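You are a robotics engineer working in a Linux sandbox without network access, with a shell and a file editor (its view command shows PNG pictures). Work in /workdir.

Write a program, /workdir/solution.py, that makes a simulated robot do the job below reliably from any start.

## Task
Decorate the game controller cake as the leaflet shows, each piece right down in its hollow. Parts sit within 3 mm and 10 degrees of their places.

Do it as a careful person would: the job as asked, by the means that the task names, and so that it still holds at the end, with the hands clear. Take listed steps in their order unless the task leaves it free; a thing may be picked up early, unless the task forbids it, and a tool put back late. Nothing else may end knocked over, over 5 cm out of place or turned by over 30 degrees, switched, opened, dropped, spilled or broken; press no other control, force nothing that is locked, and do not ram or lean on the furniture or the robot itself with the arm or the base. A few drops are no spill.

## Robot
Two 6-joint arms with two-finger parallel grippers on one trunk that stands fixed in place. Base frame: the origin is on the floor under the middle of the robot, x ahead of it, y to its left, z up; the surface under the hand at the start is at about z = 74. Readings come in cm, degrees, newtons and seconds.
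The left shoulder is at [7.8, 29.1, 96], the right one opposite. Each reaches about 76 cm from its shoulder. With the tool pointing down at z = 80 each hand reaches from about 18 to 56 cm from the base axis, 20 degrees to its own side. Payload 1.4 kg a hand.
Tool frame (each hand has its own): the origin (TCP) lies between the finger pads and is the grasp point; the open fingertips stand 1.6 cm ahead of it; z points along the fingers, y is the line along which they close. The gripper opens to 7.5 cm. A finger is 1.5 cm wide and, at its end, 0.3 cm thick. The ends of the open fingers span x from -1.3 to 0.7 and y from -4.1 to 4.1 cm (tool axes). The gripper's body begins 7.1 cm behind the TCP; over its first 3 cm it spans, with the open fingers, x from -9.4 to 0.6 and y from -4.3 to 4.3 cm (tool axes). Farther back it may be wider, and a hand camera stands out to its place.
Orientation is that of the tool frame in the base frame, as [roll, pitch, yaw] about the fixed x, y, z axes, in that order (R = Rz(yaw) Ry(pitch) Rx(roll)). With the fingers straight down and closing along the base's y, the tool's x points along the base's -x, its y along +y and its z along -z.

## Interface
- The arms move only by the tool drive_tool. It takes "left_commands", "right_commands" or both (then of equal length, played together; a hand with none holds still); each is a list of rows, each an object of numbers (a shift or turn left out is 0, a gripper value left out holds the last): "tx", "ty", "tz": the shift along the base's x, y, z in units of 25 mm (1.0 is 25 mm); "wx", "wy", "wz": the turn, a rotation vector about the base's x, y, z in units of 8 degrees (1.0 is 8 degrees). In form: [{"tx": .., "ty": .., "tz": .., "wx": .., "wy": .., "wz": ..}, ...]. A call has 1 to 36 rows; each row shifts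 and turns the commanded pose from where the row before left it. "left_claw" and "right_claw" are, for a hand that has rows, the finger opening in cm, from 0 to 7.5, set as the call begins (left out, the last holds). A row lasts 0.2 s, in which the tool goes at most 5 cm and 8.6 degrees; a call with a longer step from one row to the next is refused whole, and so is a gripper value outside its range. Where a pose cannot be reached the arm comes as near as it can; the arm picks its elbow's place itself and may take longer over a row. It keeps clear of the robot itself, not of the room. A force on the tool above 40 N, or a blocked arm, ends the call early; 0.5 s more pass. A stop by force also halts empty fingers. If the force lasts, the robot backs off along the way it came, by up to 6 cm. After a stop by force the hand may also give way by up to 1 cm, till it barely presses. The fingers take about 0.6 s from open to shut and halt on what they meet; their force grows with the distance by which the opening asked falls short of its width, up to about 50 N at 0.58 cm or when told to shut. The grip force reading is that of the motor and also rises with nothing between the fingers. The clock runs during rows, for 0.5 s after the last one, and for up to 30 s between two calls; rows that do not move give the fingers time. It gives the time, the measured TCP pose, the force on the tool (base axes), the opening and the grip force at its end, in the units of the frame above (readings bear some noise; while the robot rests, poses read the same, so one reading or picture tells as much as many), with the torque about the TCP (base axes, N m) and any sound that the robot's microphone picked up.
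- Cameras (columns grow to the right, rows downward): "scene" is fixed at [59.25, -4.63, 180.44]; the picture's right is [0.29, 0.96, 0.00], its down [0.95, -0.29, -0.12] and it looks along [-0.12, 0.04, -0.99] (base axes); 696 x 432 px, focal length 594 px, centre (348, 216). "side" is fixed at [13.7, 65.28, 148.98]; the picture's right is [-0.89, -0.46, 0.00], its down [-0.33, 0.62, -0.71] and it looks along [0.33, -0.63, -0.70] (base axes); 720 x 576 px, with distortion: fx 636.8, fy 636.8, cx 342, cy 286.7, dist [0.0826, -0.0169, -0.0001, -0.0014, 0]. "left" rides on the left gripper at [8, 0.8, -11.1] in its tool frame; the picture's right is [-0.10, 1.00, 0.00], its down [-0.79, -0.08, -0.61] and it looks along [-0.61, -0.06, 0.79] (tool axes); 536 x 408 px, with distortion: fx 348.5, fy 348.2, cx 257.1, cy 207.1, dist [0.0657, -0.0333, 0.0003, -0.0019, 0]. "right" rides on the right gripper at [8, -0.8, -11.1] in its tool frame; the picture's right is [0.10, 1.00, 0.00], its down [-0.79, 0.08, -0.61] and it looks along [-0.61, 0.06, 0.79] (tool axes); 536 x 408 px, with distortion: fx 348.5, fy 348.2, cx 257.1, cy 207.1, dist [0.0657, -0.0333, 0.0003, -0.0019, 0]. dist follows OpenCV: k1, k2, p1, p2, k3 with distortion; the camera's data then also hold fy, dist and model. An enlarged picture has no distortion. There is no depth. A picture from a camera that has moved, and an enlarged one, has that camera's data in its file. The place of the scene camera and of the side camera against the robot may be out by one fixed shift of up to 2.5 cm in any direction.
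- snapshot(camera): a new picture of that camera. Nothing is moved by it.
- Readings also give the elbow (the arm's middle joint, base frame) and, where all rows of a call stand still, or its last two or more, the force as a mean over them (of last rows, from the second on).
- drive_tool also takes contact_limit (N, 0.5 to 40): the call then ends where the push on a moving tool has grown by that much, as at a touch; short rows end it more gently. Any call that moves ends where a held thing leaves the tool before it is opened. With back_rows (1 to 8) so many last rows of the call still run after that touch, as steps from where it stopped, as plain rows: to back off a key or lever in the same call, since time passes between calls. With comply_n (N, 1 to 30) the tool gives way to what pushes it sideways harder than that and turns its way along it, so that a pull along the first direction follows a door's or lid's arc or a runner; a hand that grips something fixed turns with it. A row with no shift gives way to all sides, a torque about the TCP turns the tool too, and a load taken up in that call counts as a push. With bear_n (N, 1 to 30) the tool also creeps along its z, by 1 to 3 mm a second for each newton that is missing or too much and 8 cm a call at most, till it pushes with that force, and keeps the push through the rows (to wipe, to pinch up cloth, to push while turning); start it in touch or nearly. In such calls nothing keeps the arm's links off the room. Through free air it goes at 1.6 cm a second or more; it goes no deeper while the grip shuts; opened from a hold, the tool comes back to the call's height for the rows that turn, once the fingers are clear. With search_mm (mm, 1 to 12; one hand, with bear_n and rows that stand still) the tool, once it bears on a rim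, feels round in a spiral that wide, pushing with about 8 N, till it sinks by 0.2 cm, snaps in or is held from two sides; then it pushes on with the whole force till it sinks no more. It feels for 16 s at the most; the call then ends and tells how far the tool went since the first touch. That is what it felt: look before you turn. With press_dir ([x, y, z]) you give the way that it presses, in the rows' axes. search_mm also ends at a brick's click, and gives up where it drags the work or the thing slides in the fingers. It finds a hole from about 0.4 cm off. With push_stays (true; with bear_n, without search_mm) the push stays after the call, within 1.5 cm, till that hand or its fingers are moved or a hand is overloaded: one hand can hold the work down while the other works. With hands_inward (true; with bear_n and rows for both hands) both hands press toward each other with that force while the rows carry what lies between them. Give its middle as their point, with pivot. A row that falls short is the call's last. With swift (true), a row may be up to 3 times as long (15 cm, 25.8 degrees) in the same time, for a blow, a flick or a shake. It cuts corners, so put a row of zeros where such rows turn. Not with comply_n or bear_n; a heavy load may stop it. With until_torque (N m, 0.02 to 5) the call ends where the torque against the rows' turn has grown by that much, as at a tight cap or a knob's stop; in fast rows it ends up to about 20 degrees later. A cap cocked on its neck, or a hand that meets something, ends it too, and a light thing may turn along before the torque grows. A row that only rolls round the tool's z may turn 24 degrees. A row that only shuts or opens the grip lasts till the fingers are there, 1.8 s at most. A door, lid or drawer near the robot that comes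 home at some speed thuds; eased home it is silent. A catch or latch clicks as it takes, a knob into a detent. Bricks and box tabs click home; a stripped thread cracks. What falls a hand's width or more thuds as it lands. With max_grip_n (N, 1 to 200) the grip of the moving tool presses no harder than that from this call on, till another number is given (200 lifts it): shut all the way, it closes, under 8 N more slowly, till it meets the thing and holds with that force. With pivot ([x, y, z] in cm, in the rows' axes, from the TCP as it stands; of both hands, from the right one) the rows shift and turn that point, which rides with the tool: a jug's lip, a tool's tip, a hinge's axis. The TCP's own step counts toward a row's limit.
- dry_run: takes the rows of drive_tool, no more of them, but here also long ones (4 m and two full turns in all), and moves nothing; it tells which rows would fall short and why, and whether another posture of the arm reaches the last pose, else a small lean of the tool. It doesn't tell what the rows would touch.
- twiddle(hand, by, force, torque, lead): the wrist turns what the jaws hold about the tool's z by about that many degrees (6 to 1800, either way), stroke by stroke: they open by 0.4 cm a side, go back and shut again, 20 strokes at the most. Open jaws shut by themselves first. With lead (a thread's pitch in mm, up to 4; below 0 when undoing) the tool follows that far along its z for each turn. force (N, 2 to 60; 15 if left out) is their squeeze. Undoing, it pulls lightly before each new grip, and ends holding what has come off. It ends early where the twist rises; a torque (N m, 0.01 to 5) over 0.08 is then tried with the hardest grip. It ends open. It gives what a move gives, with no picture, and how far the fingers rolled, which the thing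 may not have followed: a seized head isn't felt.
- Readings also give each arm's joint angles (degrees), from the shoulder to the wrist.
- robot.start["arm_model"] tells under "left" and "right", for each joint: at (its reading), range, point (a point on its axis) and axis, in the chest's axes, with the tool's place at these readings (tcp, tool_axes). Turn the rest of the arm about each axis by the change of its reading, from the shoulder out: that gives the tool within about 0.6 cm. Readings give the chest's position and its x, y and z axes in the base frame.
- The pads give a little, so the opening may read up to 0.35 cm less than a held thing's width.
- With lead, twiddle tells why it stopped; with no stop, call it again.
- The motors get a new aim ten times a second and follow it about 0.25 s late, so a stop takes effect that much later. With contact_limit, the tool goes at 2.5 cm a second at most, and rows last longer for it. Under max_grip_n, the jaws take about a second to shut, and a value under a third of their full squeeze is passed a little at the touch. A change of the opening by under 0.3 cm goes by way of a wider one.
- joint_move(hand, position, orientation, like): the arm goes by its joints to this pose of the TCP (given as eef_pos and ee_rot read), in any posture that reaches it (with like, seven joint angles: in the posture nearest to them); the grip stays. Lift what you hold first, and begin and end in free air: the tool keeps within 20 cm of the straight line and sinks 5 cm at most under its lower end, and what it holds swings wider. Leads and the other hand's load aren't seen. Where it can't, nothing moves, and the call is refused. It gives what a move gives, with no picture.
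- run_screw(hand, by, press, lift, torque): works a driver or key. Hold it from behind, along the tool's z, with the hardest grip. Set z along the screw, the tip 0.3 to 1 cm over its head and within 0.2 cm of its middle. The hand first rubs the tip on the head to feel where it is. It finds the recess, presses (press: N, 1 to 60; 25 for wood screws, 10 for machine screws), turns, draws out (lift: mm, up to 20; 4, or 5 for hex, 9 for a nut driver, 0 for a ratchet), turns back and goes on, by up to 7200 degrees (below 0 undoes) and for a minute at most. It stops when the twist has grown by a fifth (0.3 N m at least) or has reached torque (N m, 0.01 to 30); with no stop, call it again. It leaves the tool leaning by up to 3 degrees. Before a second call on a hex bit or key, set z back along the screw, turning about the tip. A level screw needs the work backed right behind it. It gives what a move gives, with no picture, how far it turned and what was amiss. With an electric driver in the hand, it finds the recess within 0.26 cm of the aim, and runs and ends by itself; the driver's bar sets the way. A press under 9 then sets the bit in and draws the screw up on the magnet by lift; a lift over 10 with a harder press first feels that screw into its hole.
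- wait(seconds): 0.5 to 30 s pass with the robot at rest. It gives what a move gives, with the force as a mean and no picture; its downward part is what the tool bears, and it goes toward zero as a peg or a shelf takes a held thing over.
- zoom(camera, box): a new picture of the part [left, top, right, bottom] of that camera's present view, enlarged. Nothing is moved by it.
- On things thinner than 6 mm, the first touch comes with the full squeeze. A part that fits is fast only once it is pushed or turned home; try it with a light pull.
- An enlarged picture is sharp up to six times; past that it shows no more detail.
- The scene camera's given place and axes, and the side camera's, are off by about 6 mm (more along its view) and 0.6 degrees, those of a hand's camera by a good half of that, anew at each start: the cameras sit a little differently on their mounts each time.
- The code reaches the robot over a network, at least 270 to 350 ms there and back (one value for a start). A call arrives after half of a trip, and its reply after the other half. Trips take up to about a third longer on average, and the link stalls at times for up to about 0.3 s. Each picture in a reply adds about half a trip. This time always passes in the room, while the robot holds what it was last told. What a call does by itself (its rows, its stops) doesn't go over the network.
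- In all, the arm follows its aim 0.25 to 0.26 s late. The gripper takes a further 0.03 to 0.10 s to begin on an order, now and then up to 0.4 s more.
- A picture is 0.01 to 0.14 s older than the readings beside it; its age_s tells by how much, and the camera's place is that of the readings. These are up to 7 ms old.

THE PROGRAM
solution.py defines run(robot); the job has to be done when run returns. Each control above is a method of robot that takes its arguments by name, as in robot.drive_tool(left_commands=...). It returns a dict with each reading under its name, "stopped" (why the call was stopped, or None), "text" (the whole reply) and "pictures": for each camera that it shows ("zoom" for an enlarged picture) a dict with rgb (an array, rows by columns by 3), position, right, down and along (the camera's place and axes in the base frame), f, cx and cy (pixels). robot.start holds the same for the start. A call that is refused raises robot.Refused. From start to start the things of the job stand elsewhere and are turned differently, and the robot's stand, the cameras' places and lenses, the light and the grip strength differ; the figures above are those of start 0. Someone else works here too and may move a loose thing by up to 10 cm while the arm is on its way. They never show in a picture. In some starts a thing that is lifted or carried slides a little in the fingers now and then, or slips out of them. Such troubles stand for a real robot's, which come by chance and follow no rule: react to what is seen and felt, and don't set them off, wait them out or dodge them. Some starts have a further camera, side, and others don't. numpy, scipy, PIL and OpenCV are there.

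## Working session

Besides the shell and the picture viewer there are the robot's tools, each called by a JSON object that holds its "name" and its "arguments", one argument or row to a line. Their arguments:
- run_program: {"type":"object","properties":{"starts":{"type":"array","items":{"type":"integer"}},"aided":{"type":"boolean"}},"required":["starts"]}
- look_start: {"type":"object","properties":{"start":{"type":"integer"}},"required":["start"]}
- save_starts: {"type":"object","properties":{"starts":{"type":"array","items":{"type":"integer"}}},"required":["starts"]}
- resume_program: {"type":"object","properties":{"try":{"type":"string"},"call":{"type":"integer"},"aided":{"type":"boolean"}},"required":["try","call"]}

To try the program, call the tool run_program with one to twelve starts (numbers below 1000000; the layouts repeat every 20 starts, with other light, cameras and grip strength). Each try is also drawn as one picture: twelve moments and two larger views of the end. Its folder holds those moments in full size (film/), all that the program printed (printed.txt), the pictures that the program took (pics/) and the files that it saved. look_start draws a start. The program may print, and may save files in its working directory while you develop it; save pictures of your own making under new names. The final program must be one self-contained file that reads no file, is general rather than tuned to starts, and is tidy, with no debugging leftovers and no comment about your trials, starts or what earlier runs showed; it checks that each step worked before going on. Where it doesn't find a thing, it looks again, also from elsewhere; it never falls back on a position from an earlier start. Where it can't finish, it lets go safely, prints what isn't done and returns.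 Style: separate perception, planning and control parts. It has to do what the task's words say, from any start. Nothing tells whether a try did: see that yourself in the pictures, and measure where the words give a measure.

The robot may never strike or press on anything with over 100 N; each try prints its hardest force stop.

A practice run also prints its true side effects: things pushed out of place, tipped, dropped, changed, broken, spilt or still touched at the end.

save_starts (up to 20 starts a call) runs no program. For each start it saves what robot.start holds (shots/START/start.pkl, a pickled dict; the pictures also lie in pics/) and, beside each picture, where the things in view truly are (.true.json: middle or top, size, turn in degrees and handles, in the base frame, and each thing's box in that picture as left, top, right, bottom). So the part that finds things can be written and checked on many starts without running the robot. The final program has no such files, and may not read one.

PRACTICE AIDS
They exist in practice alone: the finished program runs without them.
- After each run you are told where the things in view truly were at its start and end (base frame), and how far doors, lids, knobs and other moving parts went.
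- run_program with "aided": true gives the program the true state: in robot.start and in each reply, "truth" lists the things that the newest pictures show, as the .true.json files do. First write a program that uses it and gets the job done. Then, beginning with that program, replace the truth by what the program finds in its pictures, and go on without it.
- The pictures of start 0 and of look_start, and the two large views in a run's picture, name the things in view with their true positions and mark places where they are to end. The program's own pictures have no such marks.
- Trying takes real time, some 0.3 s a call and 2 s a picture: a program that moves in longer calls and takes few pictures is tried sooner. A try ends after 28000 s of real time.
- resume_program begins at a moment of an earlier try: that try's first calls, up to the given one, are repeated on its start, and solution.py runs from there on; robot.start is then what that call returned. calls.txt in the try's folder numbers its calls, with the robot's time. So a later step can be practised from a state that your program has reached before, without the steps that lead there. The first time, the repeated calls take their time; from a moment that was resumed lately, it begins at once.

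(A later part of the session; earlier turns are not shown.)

```bash
cd /workdir; cat src/e_scene.py
```

```text
# =====================================================================================================================
# Perception, third part: the table, what stands on it, and where the pieces lie.
# =====================================================================================================================

CELL, PLAN_CORNER = 0.25, np.array([5.0, -80.0])
PLAN = PLAN_CORNER + CELL * np.stack(np.meshgrid(np.arange(340), np.arange(640)), -1)  # rows along y, columns along x


def cells(points):
    """Index into a plan for points."""
    index = np.clip(np.rint((np.nan_to_num(points[..., :2]) - PLAN_CORNER) / CELL), 0, np.array(PLAN.shape[1::-1]) - 1)
    return index[..., 1].astype(int), index[..., 0].astype(int)


def at_level(level):
    return np.dstack([PLAN, level + np.zeros(PLAN.shape[:2])])


def footprint(points, convex=True):
    canvas = np.zeros(PLAN.shape[:2], np.uint8)
    fill(canvas, ((points[hull(points[:, :2])] if convex else points)[:, :2] - PLAN_CORNER) / CELL)
    return canvas > 0


def distances_from(region):
    return cv2.distanceTransform(np.uint8(~region), cv2.DIST_L2, 5) * CELL


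def grown(region, margin):
    """A region of the plan with a margin added, or taken off where that is negative."""
    return distances_from(region) <= margin if margin > 0 else distances_from(~region) > -margin


def patches(region):
    """The connected patches of a region, largest first."""
    count, labels, stats, _ = cv2.connectedComponentsWithStats(np.uint8(region))
    return (labels == label for label in 1 + np.argsort(-stats[1:count, cv2.CC_STAT_AREA]))


def clipped(points, normal, limit):
    """Points whose hull is the part of the given hull that lies short of a plane."""
    depth = points @ normal - limit
    near, far = depth <= 0, depth > 0
    part = depth[near, None] / (depth[near, None] - depth[far])
    return np.r_[points[near], (points[near, None] + part[..., None] * (points[far] - points[near, None])).reshape(-1, 3)]


class Scene:
    """The cake, the boards, the room's bounds and the pieces, as last seen."""

    def __init__(self, cake, views):
        self.cake, self.table = cake, cake[2, 3] - CAKE_HEIGHT
        self.boards, self.holders, self.pieces = [], [], []
        self.filled = {}  # for each hollow that is done, its piece
        self.find_boards(views)
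        self.find_holders(views)
        self.find_bounds(views)

    def votes(self, views, colours, level):
        """For each view, the share of the colours at each cell of the plan; NaN where it doesn't show the cell."""
        found = []
        for view in views:
            pixels = view.project(at_level(level))
            shown = view.shows(pixels, view.covered | view.mask([carry(self.cake, CAKE_BODY)]))
            found.append(np.where(shown, sampled(view.share(colours), pixels), np.nan))
        return np.array(found)

    def fit_box(self, views, shape, colours, start):
        box, middle = Thing("box", shape, (colours,), start), start[:3, 3]
        sights = [Sight(view, self.hidden(view, middle, middle[2]), 0.15) for view in views
                  if view.shows(view.project(middle), view.covered)]
        if sights:
            box.pose = fit_thing(box, start, sights, firmness([0.5, 0.5, 0.02], np.array([0.02, 0.02, 3]) * DEG), 0.7).place
        return box

    def find_boards(self, views):
        teal = np.nansum(self.votes(views, "teal", self.table + BOARD.size[2]) - 0.5, 0) > 0
        for patch in itertools.islice(patches(grown(grown(teal, -0.6), 0.6)), 4):
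            middle, sides, angle = cv2.minAreaRect(np.float32(PLAN[patch]))
            if min(sides) > 10 and max(sides) < 25:
                rotation = about(2, (angle + 90 * (sides[0] > sides[1])) * DEG)
                self.boards.append(self.fit_box(views, BOARD, "teal", pose(rotation, np.r_[middle, self.table + BOARD.size[2] / 2])))

    def find_holders(self, views):
        white = np.nansum(self.votes(views, "white", self.table + BOARD.size[2] + HOLDER.size[2]) - 0.5, 0) > 0
        for board in self.boards:
            starts = board.pose @ pose(yaws(4)) @ HOLDER_ON_BOARD
            covers = [white[footprint(carry(start, HOLDER.points))].mean() for start in starts]
            if max(covers) > 0.45:
                self.holders.append(self.fit_box(views, HOLDER, "white", starts[np.argmax(covers)]))

    def find_bounds(self, views):
        """Finds the open table. Whatever is beyond it is taken to rise: steeply ahead, where the leaflet leans."""
        votes = self.votes(views, "wood tan teal brown orange pink green yellow red", self.table)
        clear = grown(footprint(carry(self.cake, TRAY)), 0.7) | (np.nan_to_num(votes).max(0) > 0.6)
        for board in self.boards:
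            clear |= footprint(board.parts()[0])
        clear = next(patches(grown(grown(clear, -0.7), 0.7)))
        clear = ndimage.binary_fill_holes(grown(grown(clear, 1.5), -1.5))
        known = clear | grown(grown(~clear & np.isfinite(votes).any(0), -1), 1)
        self.open = grown(clear, -0.5) & (PLAN[..., 0] < 82) & (np.abs(PLAN[..., 1]) < 75)
        clear = clear[tuple(ndimage.distance_transform_edt(~known, return_distances=False, return_indices=True))]
        clear |= (PLAN[..., 0] < 25) & (np.abs(PLAN[..., 1]) < 45)
        behind = PLAN[..., 0] - np.maximum.accumulate(np.where(clear, PLAN[..., 0], -100), 1)
        self.bounds = np.float32(self.table + np.minimum(1.5 * behind, 100))

    def fixtures(self):
        """Convex parts of what isn't to be moved."""
        return [carry(self.cake, CAKE_BODY), carry(self.cake, TRAY)] + [box.parts()[0] for box in self.boards + self.holders]

    def ground(self):
        """Heights of all but the pieces."""
        heights, top = self.bounds.copy(), footprint(carry(self.cake, CAKE_TOP), False)
        layers = [(footprint(part), part[:, 2].max()) for part in self.fixtures()[1:] + [BEAM]]
        layers += [(grown(top, 1.2), self.table + 2.2), (grown(top, 0.4), self.cake[2, 3])]
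        for region, height in layers:
            heights[region] = np.maximum(heights[region], height)
        return heights

    def floors(self):
        """Heights to which a piece can sink, where the holders and the cake count as hollow."""
        heights = self.ground()
        for holder in self.holders:
            heights[grown(footprint(holder.parts()[0]), 0.3)] = holder.parts()[0][:, 2].min()
        for hollow in HOLLOWS:
            heights[footprint(carry(self.cake, hollow.rim_points()))] = self.cake[2, 3] - hollow.depth
        return heights

    def heights(self, without=None):
        heights = self.ground()
        for part in (part for piece in self.pieces if piece is not without for part in piece.parts()):
            region = footprint(part)
            heights[region] = np.maximum(heights[region], part[:, 2].max())
        return heights

    def sunk_below(self, floor):
        """The level below which a piece on this floor may be hidden in a hollow."""
        return floor + 0.15 if floor > self.cake[2, 3] - 0.1 else -np.inf

    def overlooked(self, view):
        """The cells of the plan on which the view would show a piece."""
        ground = self.ground()
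        pixels, cake = view.project(at_level(ground)), view.mask([carry(self.cake, CAKE_BODY)], 0.5)
        return grown(view.shows(pixels, view.covered) & (view.shows(pixels, cake) | (ground > self.cake[2, 3] - 1)), -1.5)

    def hidden(self, view, point, floor, without=None, other_arm=True):
        """What covers, in a view, a thing that stands at this point on this level."""
        away = unit((point - view.pose[:3, 3]) * [1, 1, 0])
        parts = self.fixtures() + [part for piece in self.pieces if piece is not without for part in piece.parts()]
        parts = [clipped(part, away, point @ away) for part in parts if part[:, 2].max() > floor + 0.5]
        return (view.covered if other_arm else view.gripper) | view.mask([part for part in parts if len(part) > 2], 0.1)

    def sight(self, view, piece, floor, doubt=0.001, depth_doubt=0.0):
        """A sight of a piece that lies at its pose on this floor."""
        return Sight(view, self.hidden(view, piece.pose[:3, 3], floor, piece), doubt, depth_doubt, self.sunk_below(floor))

    def sightline(self, view, pixels, lift):
        """Where the rays through pixels first come within `lift` of the ground."""
        levels = self.table + np.array([CAKE_HEIGHT, BOARD.size[2] + HOLDER.size[2], BOARD.size[2], TRAY_HEIGHT, 0])
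        ground, points = self.ground(), view.on_level(pixels, levels[-1] + lift)
        for level in levels[-2::-1]:
            higher = view.on_level(pixels, level + lift)
            points = np.where((np.abs(ground[cells(higher)] - level) < 0.05)[:, None], higher, points)
        return points

    def lookalikes(self, view, name):
        """Where a view shows what is known and may be taken for the named piece."""
        known = view.mask([part for piece in self.pieces if piece.sure and piece.name == name for part in piece.parts()], 0.2)
        if name in ("bar", "cross"):
            known |= view.mask([carry(self.cake, TRAY)], 0.2) & ~view.mask([carry(self.cake, CAKE_TOP)])
            known |= view.mask([holder.parts()[0] for holder in self.holders], 0.2)
        return known

    def blotches(self, view, name, scale):
        """Middles, areas and lengths, in pixels, of what has the named piece's colour and isn't known to be something else."""
        region = np.uint8((view.share(PIECES[name][1][0]) > 0.5) & ~view.covered & ~self.lookalikes(view, name))
        _, _, stats, middles = cv2.connectedComponentsWithStats(cv2.morphologyEx(region, cv2.MORPH_OPEN, disc(0.3 * scale)))
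        return middles[1:], stats[1:, cv2.CC_STAT_AREA], stats[1:, 2:4].max(1)

    def spot(self, view, name):
        """Places at which the view shows something like the named piece, each with a score from 0 to 1."""
        shape = PIECES[name][0]
        middles, areas, lengths = self.blotches(view, name, view.scale(view.on_level(view.size / 2, self.table)))
        if not len(middles):
            return []
        places = self.sightline(view, middles, shape.size[2] / 2 + shape.parts[0][:, 2].mean())
        scales = view.scale(places)
        scores = np.exp(-np.log(areas / scales ** 2 / shape.area()) ** 2 / 0.6)
        scores *= self.open[cells(places)] * (lengths / scales < 2 * shape.radius + 2.5)
        return [(place, score) for place, score in zip(places, scores) if score > 0.08]

    def pick_out(self, view, name, near, reach):
        """The pixel of what looks most like the named piece within `reach` of a place; None if nothing does."""
        scale = view.scale(near)
        middles, areas, _ = self.blotches(view, name, scale)
        misses = np.linalg.norm(middles - view.project(near), axis=1) / scale
        costs = np.log(areas / scale ** 2 / PIECES[name][0].area()) ** 2 + (misses / reach) ** 2 + 100 * (misses > reach)
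        return middles[np.argmin(costs)] if len(costs) and costs.min() < 4 else None

    def candidates(self, views, name):
        """Places where the views agree that the named piece may be, the likeliest first."""
        spots, found = [spot for view in views for spot in self.spot(view, name)], []
        while spots:
            places, scores = (np.array(column) for column in zip(*spots))
            near = np.linalg.norm(places[:, None, :2] - places[:, :2], axis=2) < 2.2
            group = near[np.argmax(near @ scores)]
            found.append((np.average(places[group], 0, scores[group]), scores[group].sum()))
            spots = [spot for spot, taken in zip(spots, group) if not taken]
        return found


def raising(axis):
    """The shortest turn that makes an axis point up."""
    way = np.cross(axis, EZ)
    return turn((unit(way) if way.any() else EX) * angle_between(axis, EZ))


def apart(shape, first, second):
    """The angle between orientations of a shape, where those that look the same count as one."""
    if shape.round:
        return angle_between(first[..., 2], second[..., 2])
    traces = np.einsum("...ij,sij->...s", np.swapaxes(first, -1, -2) @ second, shape.alike)
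    return np.arccos(np.clip((traces.max(-1) - 1) / 2, -1, 1))


def distinct(shape, rotations, angle):
    """Indices of those orientations that differ from all that were kept before them."""
    kept = []
    for index, rotation in enumerate(rotations):
        if not kept or apart(shape, rotations[kept], rotation).min() > angle:
            kept.append(index)
    return kept


@cache
def attitudes(shape):
    """Orientations in which a piece may lie, and those in which it may lean."""
    resting = np.concatenate([yaws(24) @ raising(rest) for rest in shape.rests])
    leaning = turn(24 * DEG * yaws(6)[:, :, 0])[:, None] @ resting
    rotations = np.r_[resting, leaning.reshape(-1, 3, 3)]
    return (resting[distinct(shape, resting, 10 * DEG)],
            rotations[[index for index in distinct(shape, rotations, 21 * DEG) if index >= len(resting)]])


def nearest_rest(shape, rotation):
    """The resting orientation nearest to this one, its number among the shape's rests, and the angle to it."""
    if shape.round:
        level = unit(rotation[2] * [1, 1, 0] + 1e-9 * EX)
        ups = np.array([[rest[0] * level + rest[2] * EZ] for rest in shape.rests])
    else:
        ups = np.array([shape.alike @ rest for rest in shape.rests])
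    rest, which = np.unravel_index(np.argmax(ups @ rotation[2]), ups.shape[:2])
    return raising(rotation @ ups[rest, which]) @ rotation, rest, angle_between(ups[rest, which], rotation[2])


class Patch:
    """The surroundings of a piece in a view, shrunk, for trying many poses of it quickly."""

    DETAIL = 14  # pixels to the cm

    def __init__(self, view, hidden, thing, place, reach):
        self.view, self.thing, self.middle, self.shrink = view, thing, view.project(place), self.DETAIL / view.scale(place)
        self.inner, self.outer = (int(self.DETAIL * (1.25 * thing.shape.radius + extra)) for extra in (0, reach))
        steps = np.arange(-self.outer, self.outer + 1) / self.shrink
        grid = self.middle + np.stack(np.meshgrid(steps, steps), -1)
        shares = {name: view.shares[name] + 0.5 * (name == "tan") * view.shares["wood"] for name in thing.colours}
        self.gains = {name: np.float32((sampled(share, grid) - 0.5) * view.shows(grid, hidden) - 0.02) for name, share in shares.items()}

    def match(self, place):
        """How well the shape, turned as at this place, covers its colours at best, and the pixel of its middle there."""
        middle, scores = self.view.project(place[:3, 3]), 0
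        canvas = np.full((2 * self.inner + 1,) * 2, -1, np.int8)
        for part, name in zip(self.thing.shape.parts[::-1], self.thing.colours[::-1]):
            pixels = (self.view.project(carry(place, part)) - middle) * self.shrink + self.inner
            fill(canvas, pixels[hull(pixels)], list(self.gains).index(name))
        for index, gain in enumerate(self.gains.values()):
            scores = scores + cv2.matchTemplate(gain, np.float32(canvas == index), cv2.TM_CCORR)
        _, score, _, corner = cv2.minMaxLoc(scores)
        return score / self.DETAIL ** 2, self.middle + (np.array(corner) + self.inner - self.outer) / self.shrink


def meeting_point(views, pixels, guess):
    """The point nearest to the rays through one pixel of each view, and to the guess where they leave it open."""
    across = [np.eye(3) - np.outer(ray, ray) for ray in map(View.rays, views, pixels)]
    pull = np.diag([1e-4, 1e-4, 0.004])
    return np.linalg.solve(sum(across) + pull, sum(a @ view.pose[:3, 3] for a, view in zip(across, views)) + pull @ guess)


class Footing:
    """Judges whether a piece could stay at a pose."""

    def __init__(self, scene):
        self.ground = scene.ground()
        self.high, self.low = cv2.dilate(self.ground, disc(0.5 / CELL)), cv2.erode(scene.floors(), disc(0.5 / CELL))

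    def oddness(self, shape, place):
        """From 0 to about 0.4: how far it floats or is sunk in, and how far it leans with nothing to lean on."""
        points = carry(place, shape.points)
        high, low = self.high[cells(points)], self.low[cells(points)]
        adrift = max((points[:, 2] - high).min(), (low - points[:, 2]).max())
        leaning = min(nearest_rest(shape, place[:3, :3])[2] / (20 * DEG), 1)
        return np.clip(0.3 * (adrift - 0.35), 0, 0.3) + leaning * (0.04 if high.max() - low.min() > 0.5 else 0.12)


def locate(scene, thing, views, near, reach):
    """Finds how a piece lies within `reach` of a place, from close views; the first of them counts as exact.

    Returns the fit, and whether it is clear that the piece lies in no other way.
    """
    shape, footing = thing.shape, Footing(scene)
    floor = footing.ground[cells(near)]
    sights = [Sight(view, scene.hidden(view, near, floor, thing), 0.001 if view is views[0] else 0.12, 0, scene.sunk_below(floor))
              for view in views]
    around = [Patch(sight.view, sight.hidden | scene.lookalikes(sight.view, thing.name), thing, near, reach) for sight in sights]

    def guess(rotation):
        scores, pixels = zip(*(patch.match(pose(rotation, near)) for patch in around))
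        place = pose(rotation, meeting_point(views, pixels, np.r_[near[:2], floor + shape.drop(rotation)]))
        shown = np.array([slid(view, place, pixel - view.project(place[:3, 3]))[:3, 3] for view, pixel in zip(views, pixels)])
        score = sum(scores) / len(views) - np.sum((shown - place[:3, 3]) ** 2) - 2 * footing.oddness(shape, place)
        return score, pose(rotation, shown[0]), shown - shown[0]

    def merit(fit):
        return fit.support - footing.oddness(shape, fit.place) - 0.2 * np.sum(fit.drifts ** 2) / len(views)

    fits = []
    for rotations in attitudes(shape):
        _, places, drifts = map(np.array, zip(*sorted(map(guess, rotations), key=lambda guessed: -guessed[0])[:30]))
        fits += [fit_thing(thing, places[index], sights, firmness(1, 12 * DEG), drifts=drifts[index])
                 for index in distinct(shape, places[:, :3, :3], 28 * DEG)[:4]]
    best = max(fits, key=merit)
    gaps = apart(shape, np.array([fit.place[:3, :3] for fit in fits]), best.place[:3, :3])
    clear = all(merit(fit) < merit(best) - 0.04 for fit, gap in zip(fits, gaps) if 25 * DEG < gap < 155 * DEG)
    if shape is BUTTON:
        evidence = sum(dome_evidence(sight, shifted(best.place, drift)) for sight, drift in zip(sights, best.drifts))
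        best, clear = best if evidence > 0 else replace(best, place=best.place @ pose(OVER)), clear and abs(evidence) > 0.4
    return lay_down(thing, best, sights, footing.ground), clear


def dome_evidence(sight, place):
    """From -1 to 1: whether a button's dome is at the end where this pose has it. Only its flat end has a crisp edge."""
    view, (radius, _, end) = sight.view, BUTTON.points[0]
    toward = unit(carry(inverse(place), [view.pose[:3, 3]])[0])
    bearings = np.arctan2(toward[1], toward[0]) + np.linspace(-1.4, 1.4, 42)
    rim = view.project(carry(place, about(2, bearings) @ [radius, 0, -end * np.sign(toward[2])]))
    across = unit(np.gradient(rim, axis=0)[:, ::-1] * [1, -1]) * view.scale(place[:3, 3])
    grid = (rim[:, None] + np.linspace(-0.4, 0.4, 41)[:, None] * across[:, None]).reshape(6, 7, 41, 2)
    shown = view.shows(grid[:, :, 15:26], sight.hidden).all((1, 2))
    if abs(toward[2]) < 0.35 or shown.sum() < 3 or view.scale(place[:3, 3]) < 25:
        return 0.0
    light = np.array([np.log(sampled(view.image.mean(-1) + 6, stretch)).mean(0) for stretch in grid[shown]])
    fine, coarse = (ndimage.gaussian_filter1d(light, sigma, 1, order=1) for sigma in (1, 2.5))
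    crispness = np.median(np.abs(fine - coarse)[:, 15:26].max(1))
    return np.sign(toward[2]) * np.clip(np.log(0.011 / crispness), -1, 1)


def lay_down(thing, fit, sights, ground):
    """The fit set level on the ground under it, if the sights bear that out; else the fit as it is."""
    rotation, _, tilt = nearest_rest(thing.shape, fit.place[:3, :3])
    place = pose(rotation, fit.place[:3, 3])
    floors = np.unique(ground[footprint(carry(place, thing.shape.points))])
    gaps = place[2, 3] - thing.shape.drop(rotation) - floors
    if tilt > 12 * DEG or not len(gaps):
        return fit
    gap = gaps[np.argmin(np.abs(gaps))]
    firm = firmness([1, 1, 0.07 if abs(gap) < 0.45 else 1], np.array([0.2, 0.2, 10]) * DEG)
    level = fit_thing(thing, place, sights, firm, 0.25, shifted(place, -gap * EZ), fit.drifts)
    return level if level.support > fit.support - 0.1 else fit


def refit(thing, start, sights, firm, reach, turn_axis):
    """Fits a thing that is expected at a pose, but may have shifted by up to `reach` and turned a little about an axis."""
    fit = fit_thing(thing, start, sights, firm)
    if min(fit.supports) > 0.7:
        return fit
    around, fits = [Patch(sight.view, sight.hidden, thing, start[:3, 3], reach) for sight in sights], [fit]
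    for angle in (0, -15, 15):
        place = nudged(start, np.r_[0, 0, 0, angle * DEG * turn_axis])
        pixels = [patch.match(place)[1] for patch in around]
        place[:3, 3] = meeting_point([sight.view for sight in sights], pixels, start[:3, 3])
        fits.append(fit_thing(thing, place, sights, firm, prior=pose(start[:3, :3], place[:3, 3])))
    best = max(fits, key=lambda fit: fit.support)
    return best if best.support > fit.support + 0.04 else fit


class Anchor:
    """Sets the views of one camera right by the cake, for as long as that camera moves little."""

    UNKNOWN = 0.35

    def __init__(self, scene):
        self.scene, self.move, self.doubt = scene, np.eye(4), self.UNKNOWN  # the move corrects what the arm reads

    def set_right(self, view):
        scene, level = self.scene, self.scene.cake[2, 3]
        view.move(self.move)
        parts = [clipped(part, -EZ, -level) for piece in scene.pieces for part in piece.parts() if part[:, 2].max() > level]
        hidden = view.mask(parts, 0.22) | view.covered
        seated = [(piece, scene.sight(view, piece, level), inverse(scene.cake) @ piece.pose) for piece in scene.filled.values()
                  if piece.shape is not STICK and view.shows(view.project(piece.pose[:3, 3]), view.covered)]
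        fit, _ = fit_cake(view, scene.cake, hidden, firmness(self.doubt + 0.08, 0.5 * DEG), 0.2, seated)
        if fit.support < 0.75 or self.doubt == self.UNKNOWN:
            wide, _ = fit_cake(view, scene.cake, hidden, firmness(0.5, 0.7 * DEG), 1.2, seated)
            if wide.support > fit.support + 0.08 and wide.support * wide.seen > max(fit.support * fit.seen + 8, 25):
                fit = wide
        if fit.support > 0.45 and fit.support * fit.seen > 18:
            step = scene.cake @ inverse(fit.place)
            view.move(step)
            self.move, self.doubt = step @ self.move, 0.01
        else:
            self.doubt = min(self.doubt + 0.05, self.UNKNOWN)
        return view


def lies_at(shape, place, seat, tolerance):
    return np.linalg.norm(place[:3, 3] - seat[:3, 3]) < tolerance and apart(shape, place[:3, :3], seat[:3, :3]) < 8 * DEG


def seated_pose(scene, piece, hollow, views):
    """The pose at which views, each with its doubt, show a piece right down in its hollow; None if they don't."""
    sights = [scene.sight(view, piece, scene.cake[2, 3], doubt, 0.2) for view, doubt in views]
    fit = fit_thing(piece, piece.pose, sights, firmness(0.3, 4 * DEG), 0.3)
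    seat = scene.cake @ hollow.seat()
    if fit.support < 0.5 or not lies_at(piece.shape, fit.place, seat, 0.27):
        return None
    return shifted(seat, np.clip(fit.place[:3, 3] - seat[:3, 3], -0.07, 0.07) * [1, 1, 0])
```

```bash
cd /workdir; head -75 runs/023_start54/log.txt | cut -c1-200; cat tr.py; python tr.py runs/023_start54 cake cross | head -40
```

```text
[0|3] resync left True
[0|6] resync right True
[2|9] mount 0.70
[7|19] mount 0.71
[20|48] cake [52.65  0.11 79.73] -88.6 2 1
[22|52] locate bar [51.4  40.59 74.66] tilt 0 s[0.92 0.76] clear el [56, 24] 
[24|56] locate stick [57.92 40.23 76.18] tilt 0 s[0.9  0.77] clear el [59, 25] 
[26|60] locate cross [62.91 30.37 75.42] tilt 24 s[0.95 0.95] clear el [58, 25] 
[28|64] locate bar [36.85 21.81 74.71] tilt 0 s[0.88 0.93] clear el [62, 33] 
[30|68] locate stick [37.56 15.91 76.24] tilt 0 s[0.86 0.75] clear el [63, 26] 
[32|72] locate green button [ 54.23 -19.23  75.66] tilt 0 s[0.93 0.78] clear el [54, 24] [0.9 1. ]
[34|76] locate orange button [ 43.66 -27.54  75.75] tilt 0 s[0.93 0.82] clear el [63, 25] [0.6 1. ]
[36|80] locate red button [ 46.77 -31.24  75.73] tilt 0 s[0.9  0.84] clear el [62, 25] [0.9 0. ]
[38|84] locate yellow button [ 54.85 -33.5   75.65] tilt 0 s[0.95 0.85] clear el [56, 25] [1.  0.8]
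[40|88] locate pink button [ 62.33 -35.74  74.6 ] tilt 0 s[0.93 0.9 ] clear el [58, 32] [0.8 1. ]
[40|88] ===== cross t 1066 cpu 103 sim 292
[41|91]   aim_at [ 0.05 -0.15 -0.16] [-0.2  0.2 -0.3] s [0.94] 109 
[42|93]   aim_at [-0.04  0.02  0.01] [-0.2 -0.   0.2] s [0.96] 114 
[42|94]     trim [-0.    0.04 -0.04] -> [-0.    0.04 -0.04]
[42|95]   shut left 4.89 lean 30 tips 1.09
[43|97]   check_hold [ 0.05 -0.03 -0.05] [ 0.4 -0.5 -0.1] s [0.97] 165 
[43|97] dest [31.5  -7.5  74.63] tilt 0 LAYOVER bend 118 lean 52
[44|100]   check_hold [ 0. -0. -0.] [0. 0. 0.] s [0.96] 165 
[44|102]   pressed [-0.22  0.7  -1.63]
[46|111] locate cross [31.75 -8.07 76.16] tilt 0 s[0.93 0.77] clear el [61, 33] 
[47|115]   aim_at [ 0.01 -0.08 -0.09] [-0.4  0.4  0.2] s [0.9] 219 
[48|117]   aim_at [-0.08 -0.05 -0.05] [-0.1  0.1 -0.5] s [0.89] 217 
[48|118] !!! cross: the fingers are held up beside the cross
[50|124] locate cross [31.68 -7.94 76.14] tilt 0 s[0.93 0.77] clear el [61, 32] 
[51|128]   aim_at [ 0.08 -0.24 -0.12] [-0.5  0.5 -0. ] s [0.88] 218 
[52|130]   aim_at [-0.09 -0.06 -0.01] [-0.1 -0.1 -0.4] s [0.88] 214 
[52|131] !!! cross: the fingers are held up beside the cross
[54|137] locate cross [31.76 -8.02 76.15] tilt 0 s[0.92 0.77] clear el [60, 32] 
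[55|141]   aim_at [-0.12 -0.09  0.01] [-0.   0.5 -0.2] s [0.64] 219 
[56|143]   aim_at [-0.03 -0.06 -0.01] [-0.1  0.2 -0. ] s [0.61] 215 
[56|144] !!! cross: the fingers are held up beside the cross
[58|150] locate cross [31.75 -7.98 76.18] tilt 0 s[0.93 0.75] clear el [61, 32] 
[59|154]   aim_at [ 0.04 -0.23 -0.13] [-0.2  0.4 -0.1] s [0.86] 184 
[60|156]   aim_at [-0.12 -0.06 -0.03] [-0.4  0.  -0.1] s [0.9] 211 
[60|159]     trim [ 0.13 -0.26  0.27] -> [ 0.13 -0.26  0.26]
[60|160]   shut left 4.93 lean 37 tips 2.07
[61|162]   check_hold [-0.   -0.01 -0.01] [ 0.1 -0.4 -0.7] s [0.96] 170 
[61|162] dest [54.93  8.97 80.28] tilt 0 IN bend 72 lean 37
[62|166]     rims left [0. 0. 0.] 0.00/237 0.00/237 doubt 0.35
[63|167]     rims right [0. 0. 0.] 0.00/301 0.00/301 doubt 0.35
[64|171] FOLLOW CAKE [ -6.91 -18.63   0.     0.     0.     0.3 ]
[64|171] !!! cross: the cake's hollows are not where they were
[64|172] dest [45.27 -9.39 80.28] tilt 0 IN bend 63 lean 37
[66|177]     rims right [-0.02 -0.12 -0.2 ] 0.54/139 0.94/151 doubt 0.01
[66|177]   measure [-0.01  0.07  0.03] [-0.  -0.1  0.1] s [0.93 0.9 ] 268 
[66|177]     over seat [-0.08  0.12  2.47] tilt 0.6 yaw 0.5
[66|180]     line_up [ 0.37 -0.55  0.25] -> [-0.01 -0.02 -0.  ] 3
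[68|182]   measure [-0.01  0.04  0.02] [ 0.2  0.2 -0. ] s [0.92 0.93] 264 
[68|182]     over seat [0.21 0.09 1.34] tilt 0.5 yaw 0.3
[68|182]     line_up [ 0.02  0.01 -0.01] -> [ 0.02  0.01 -0.01] 0
[68|183]   dip 1.42 sunk [ 0.05 -0.03  0.46] F [-2.7, 1.3, -0.3]
[68|184]   ENTERED [ 0.01 -0.06  0.45]
[70|189] seated? cross [-0.05  0.04 -0.  ] [0.1 0.  0.3] [0.93 0.92] 172 
[70|189] ===== bar t 1666 cpu 131 sim 672
[70|192] !!! bar: there is no clear way for the right arm
[72|197] locate bar [36.8  21.73 74.7 ] tilt 0 s[0.87 0.93] clear el [62, 33] 
[72|199] !!! bar: there is no clear way for the right arm
[74|203] locate bar [36.82 21.77 74.71] tilt 0 s[0.9  0.93] clear el [62, 33] 
[74|205] !!! bar: there is no clear way for the right arm
[76|209] locate bar [36.83 21.8  74.71] tilt 0 s[0.87 0.93] clear el [62, 33] 
[76|211] !!! bar: there is no clear way for the right arm
[78|215] locate bar [36.8  21.78 74.7 ] tilt 0 s[0.9  0.93] clear el [62, 33] 
[78|217] !!! bar: there is no clear way for the right arm
[80|221] locate bar [36.83 21.76 74.71] tilt 0 s[0.88 0.93] clear el [62, 33] 
[80|223] !!! bar: there is no clear way for the right arm
[82|227] locate bar [36.84 21.76 74.71] tilt 0 s[0.88 0.93] clear el [62, 33] 
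[82|229] !!! bar: there is no clear way for the right arm
[84|233] locate bar [36.81 21.79 74.7 ] tilt 0 s[0.87 0.92] clear el [62, 33] 
[84|235] !!! bar: there is no clear way for the right arm
[86|239] locate bar [36.85 21.72 74.71] tilt 0 s[0.89 0.93] clear el [62, 33] 
from dev import *
# tr.py run name : how the true pose of a thing changed from picture to picture (aided runs)
d=pickle.load(open(sys.argv[1]+'/ev.pkl','rb'))
for name in sys.argv[2:]:
    last=None
    for n,T in sorted(d['truth'].items()):
        cur=sorted((tuple(t['centre']),t.get('yaw'),t.get('tilt')) for t in T if name in t['name'])
        if cur and cur!=last: print(n,name,cur); last=cur
1 cake [((51.9, 0.8, 77.0), -87.0, 0)]
11 cake [((51.9, 0.8, 77.0), -87.0, 0), ((78.3, -3.3, 87.3), -94.0, 0)]
21 cake [((51.9, 0.8, 77.0), -87.0, 0)]
25 cake [((51.9, 0.8, 77.0), -87.0, 0), ((78.3, -3.3, 87.3), -94.0, 0)]
26 cake [((51.9, 0.8, 77.0), -87.0, 0)]
31 cake [((51.9, 0.8, 77.0), -87.0, 0), ((78.3, -3.3, 87.3), -94.0, 0)]
34 cake [((51.9, 0.8, 77.0), -87.0, 0)]
35 cake [((51.9, 0.8, 77.0), -87.0, 0), ((78.3, -3.3, 87.3), -94.0, 0)]
36 cake [((51.9, 0.8, 77.0), -87.0, 0)]
37 cake [((51.9, 0.8, 77.0), -87.0, 0), ((78.3, -3.3, 87.3), -94.0, 0)]
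44 cake [((44.5, -17.1, 77.0), -70.0, 0), ((78.3, -3.3, 87.3), -94.0, 0)]
45 cake [((45.2, -17.8, 77.0), -70.0, 0)]
46 cake [((45.2, -17.8, 77.0), -70.0, 0), ((78.3, -3.3, 87.3), -94.0, 0)]
47 cake [((45.2, -17.8, 77.0), -70.0, 0)]
50 cake [((45.2, -17.8, 77.0), -70.0, 0), ((78.3, -3.3, 87.3), -94.0, 0)]
51 cake [((45.2, -17.8, 77.0), -70.0, 0)]
54 cake [((45.2, -17.8, 77.0), -70.0, 0), ((78.3, -3.3, 87.3), -94.0, 0)]
55 cake [((45.2, -17.8, 77.0), -70.0, 0)]
58 cake [((45.2, -17.8, 77.0), -70.0, 0), ((78.3, -3.3, 87.3), -94.0, 0)]
59 cake [((45.2, -17.8, 77.0), -70.0, 0)]
62 cake [((45.2, -17.8, 77.0), -70.0, 0), ((78.3, -3.3, 87.3), -94.0, 0)]
71 cake [((45.2, -17.8, 77.0), -70.0, 0)]
92 cake [((45.2, -17.8, 77.0), -70.0, 0), ((78.3, -3.3, 87.3), -94.0, 0)]
93 cake [((45.2, -17.8, 77.0), -70.0, 0)]
96 cake [((45.2, -17.8, 77.0), -70.0, 0), ((78.3, -3.3, 87.3), -94.0, 0)]
130 cake [((45.2, -17.8, 77.0), -70.0, 0)]
132 cake [((45.2, -17.8, 77.0), -70.0, 0), ((78.3, -3.3, 87.3), -94.0, 0)]
142 cake [((45.2, -17.8, 77.0), -70.0, 0)]
148 cake [((45.2, -17.8, 77.0), -70.0, 0), ((78.3, -3.3, 87.3), -94.0, 0)]
159 cake [((45.2, -17.8, 77.0), -70.0, 0)]
164 cake [((45.2, -17.8, 77.0), -70.0, 0), ((78.3, -3.3, 87.3), -94.0, 0)]
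170 cake [((45.2, -17.8, 77.0), -70.0, 0)]
173 cake [((45.2, -17.8, 77.0), -70.0, 0), ((78.3, -3.3, 87.3), -94.0, 0)]
193 cake [((45.2, -17.8, 77.0), -70.0, 0)]
1 cross [((61.4, 31.2, 75.8), 154.0, 24)]
43 cross [((60.8, 31.1, 82.5), 154.0, 25)]
44 cross [((30.6, -6.7, 82.3), 122.0, 1)]
45 cross [((31.1, -7.7, 76.1), 120.0, 0)]
61 cross [((31.0, -7.5, 82.1), 120.0, 1)]
62 cross [((54.1, 10.2, 83.2), -177.0, 0)]
```

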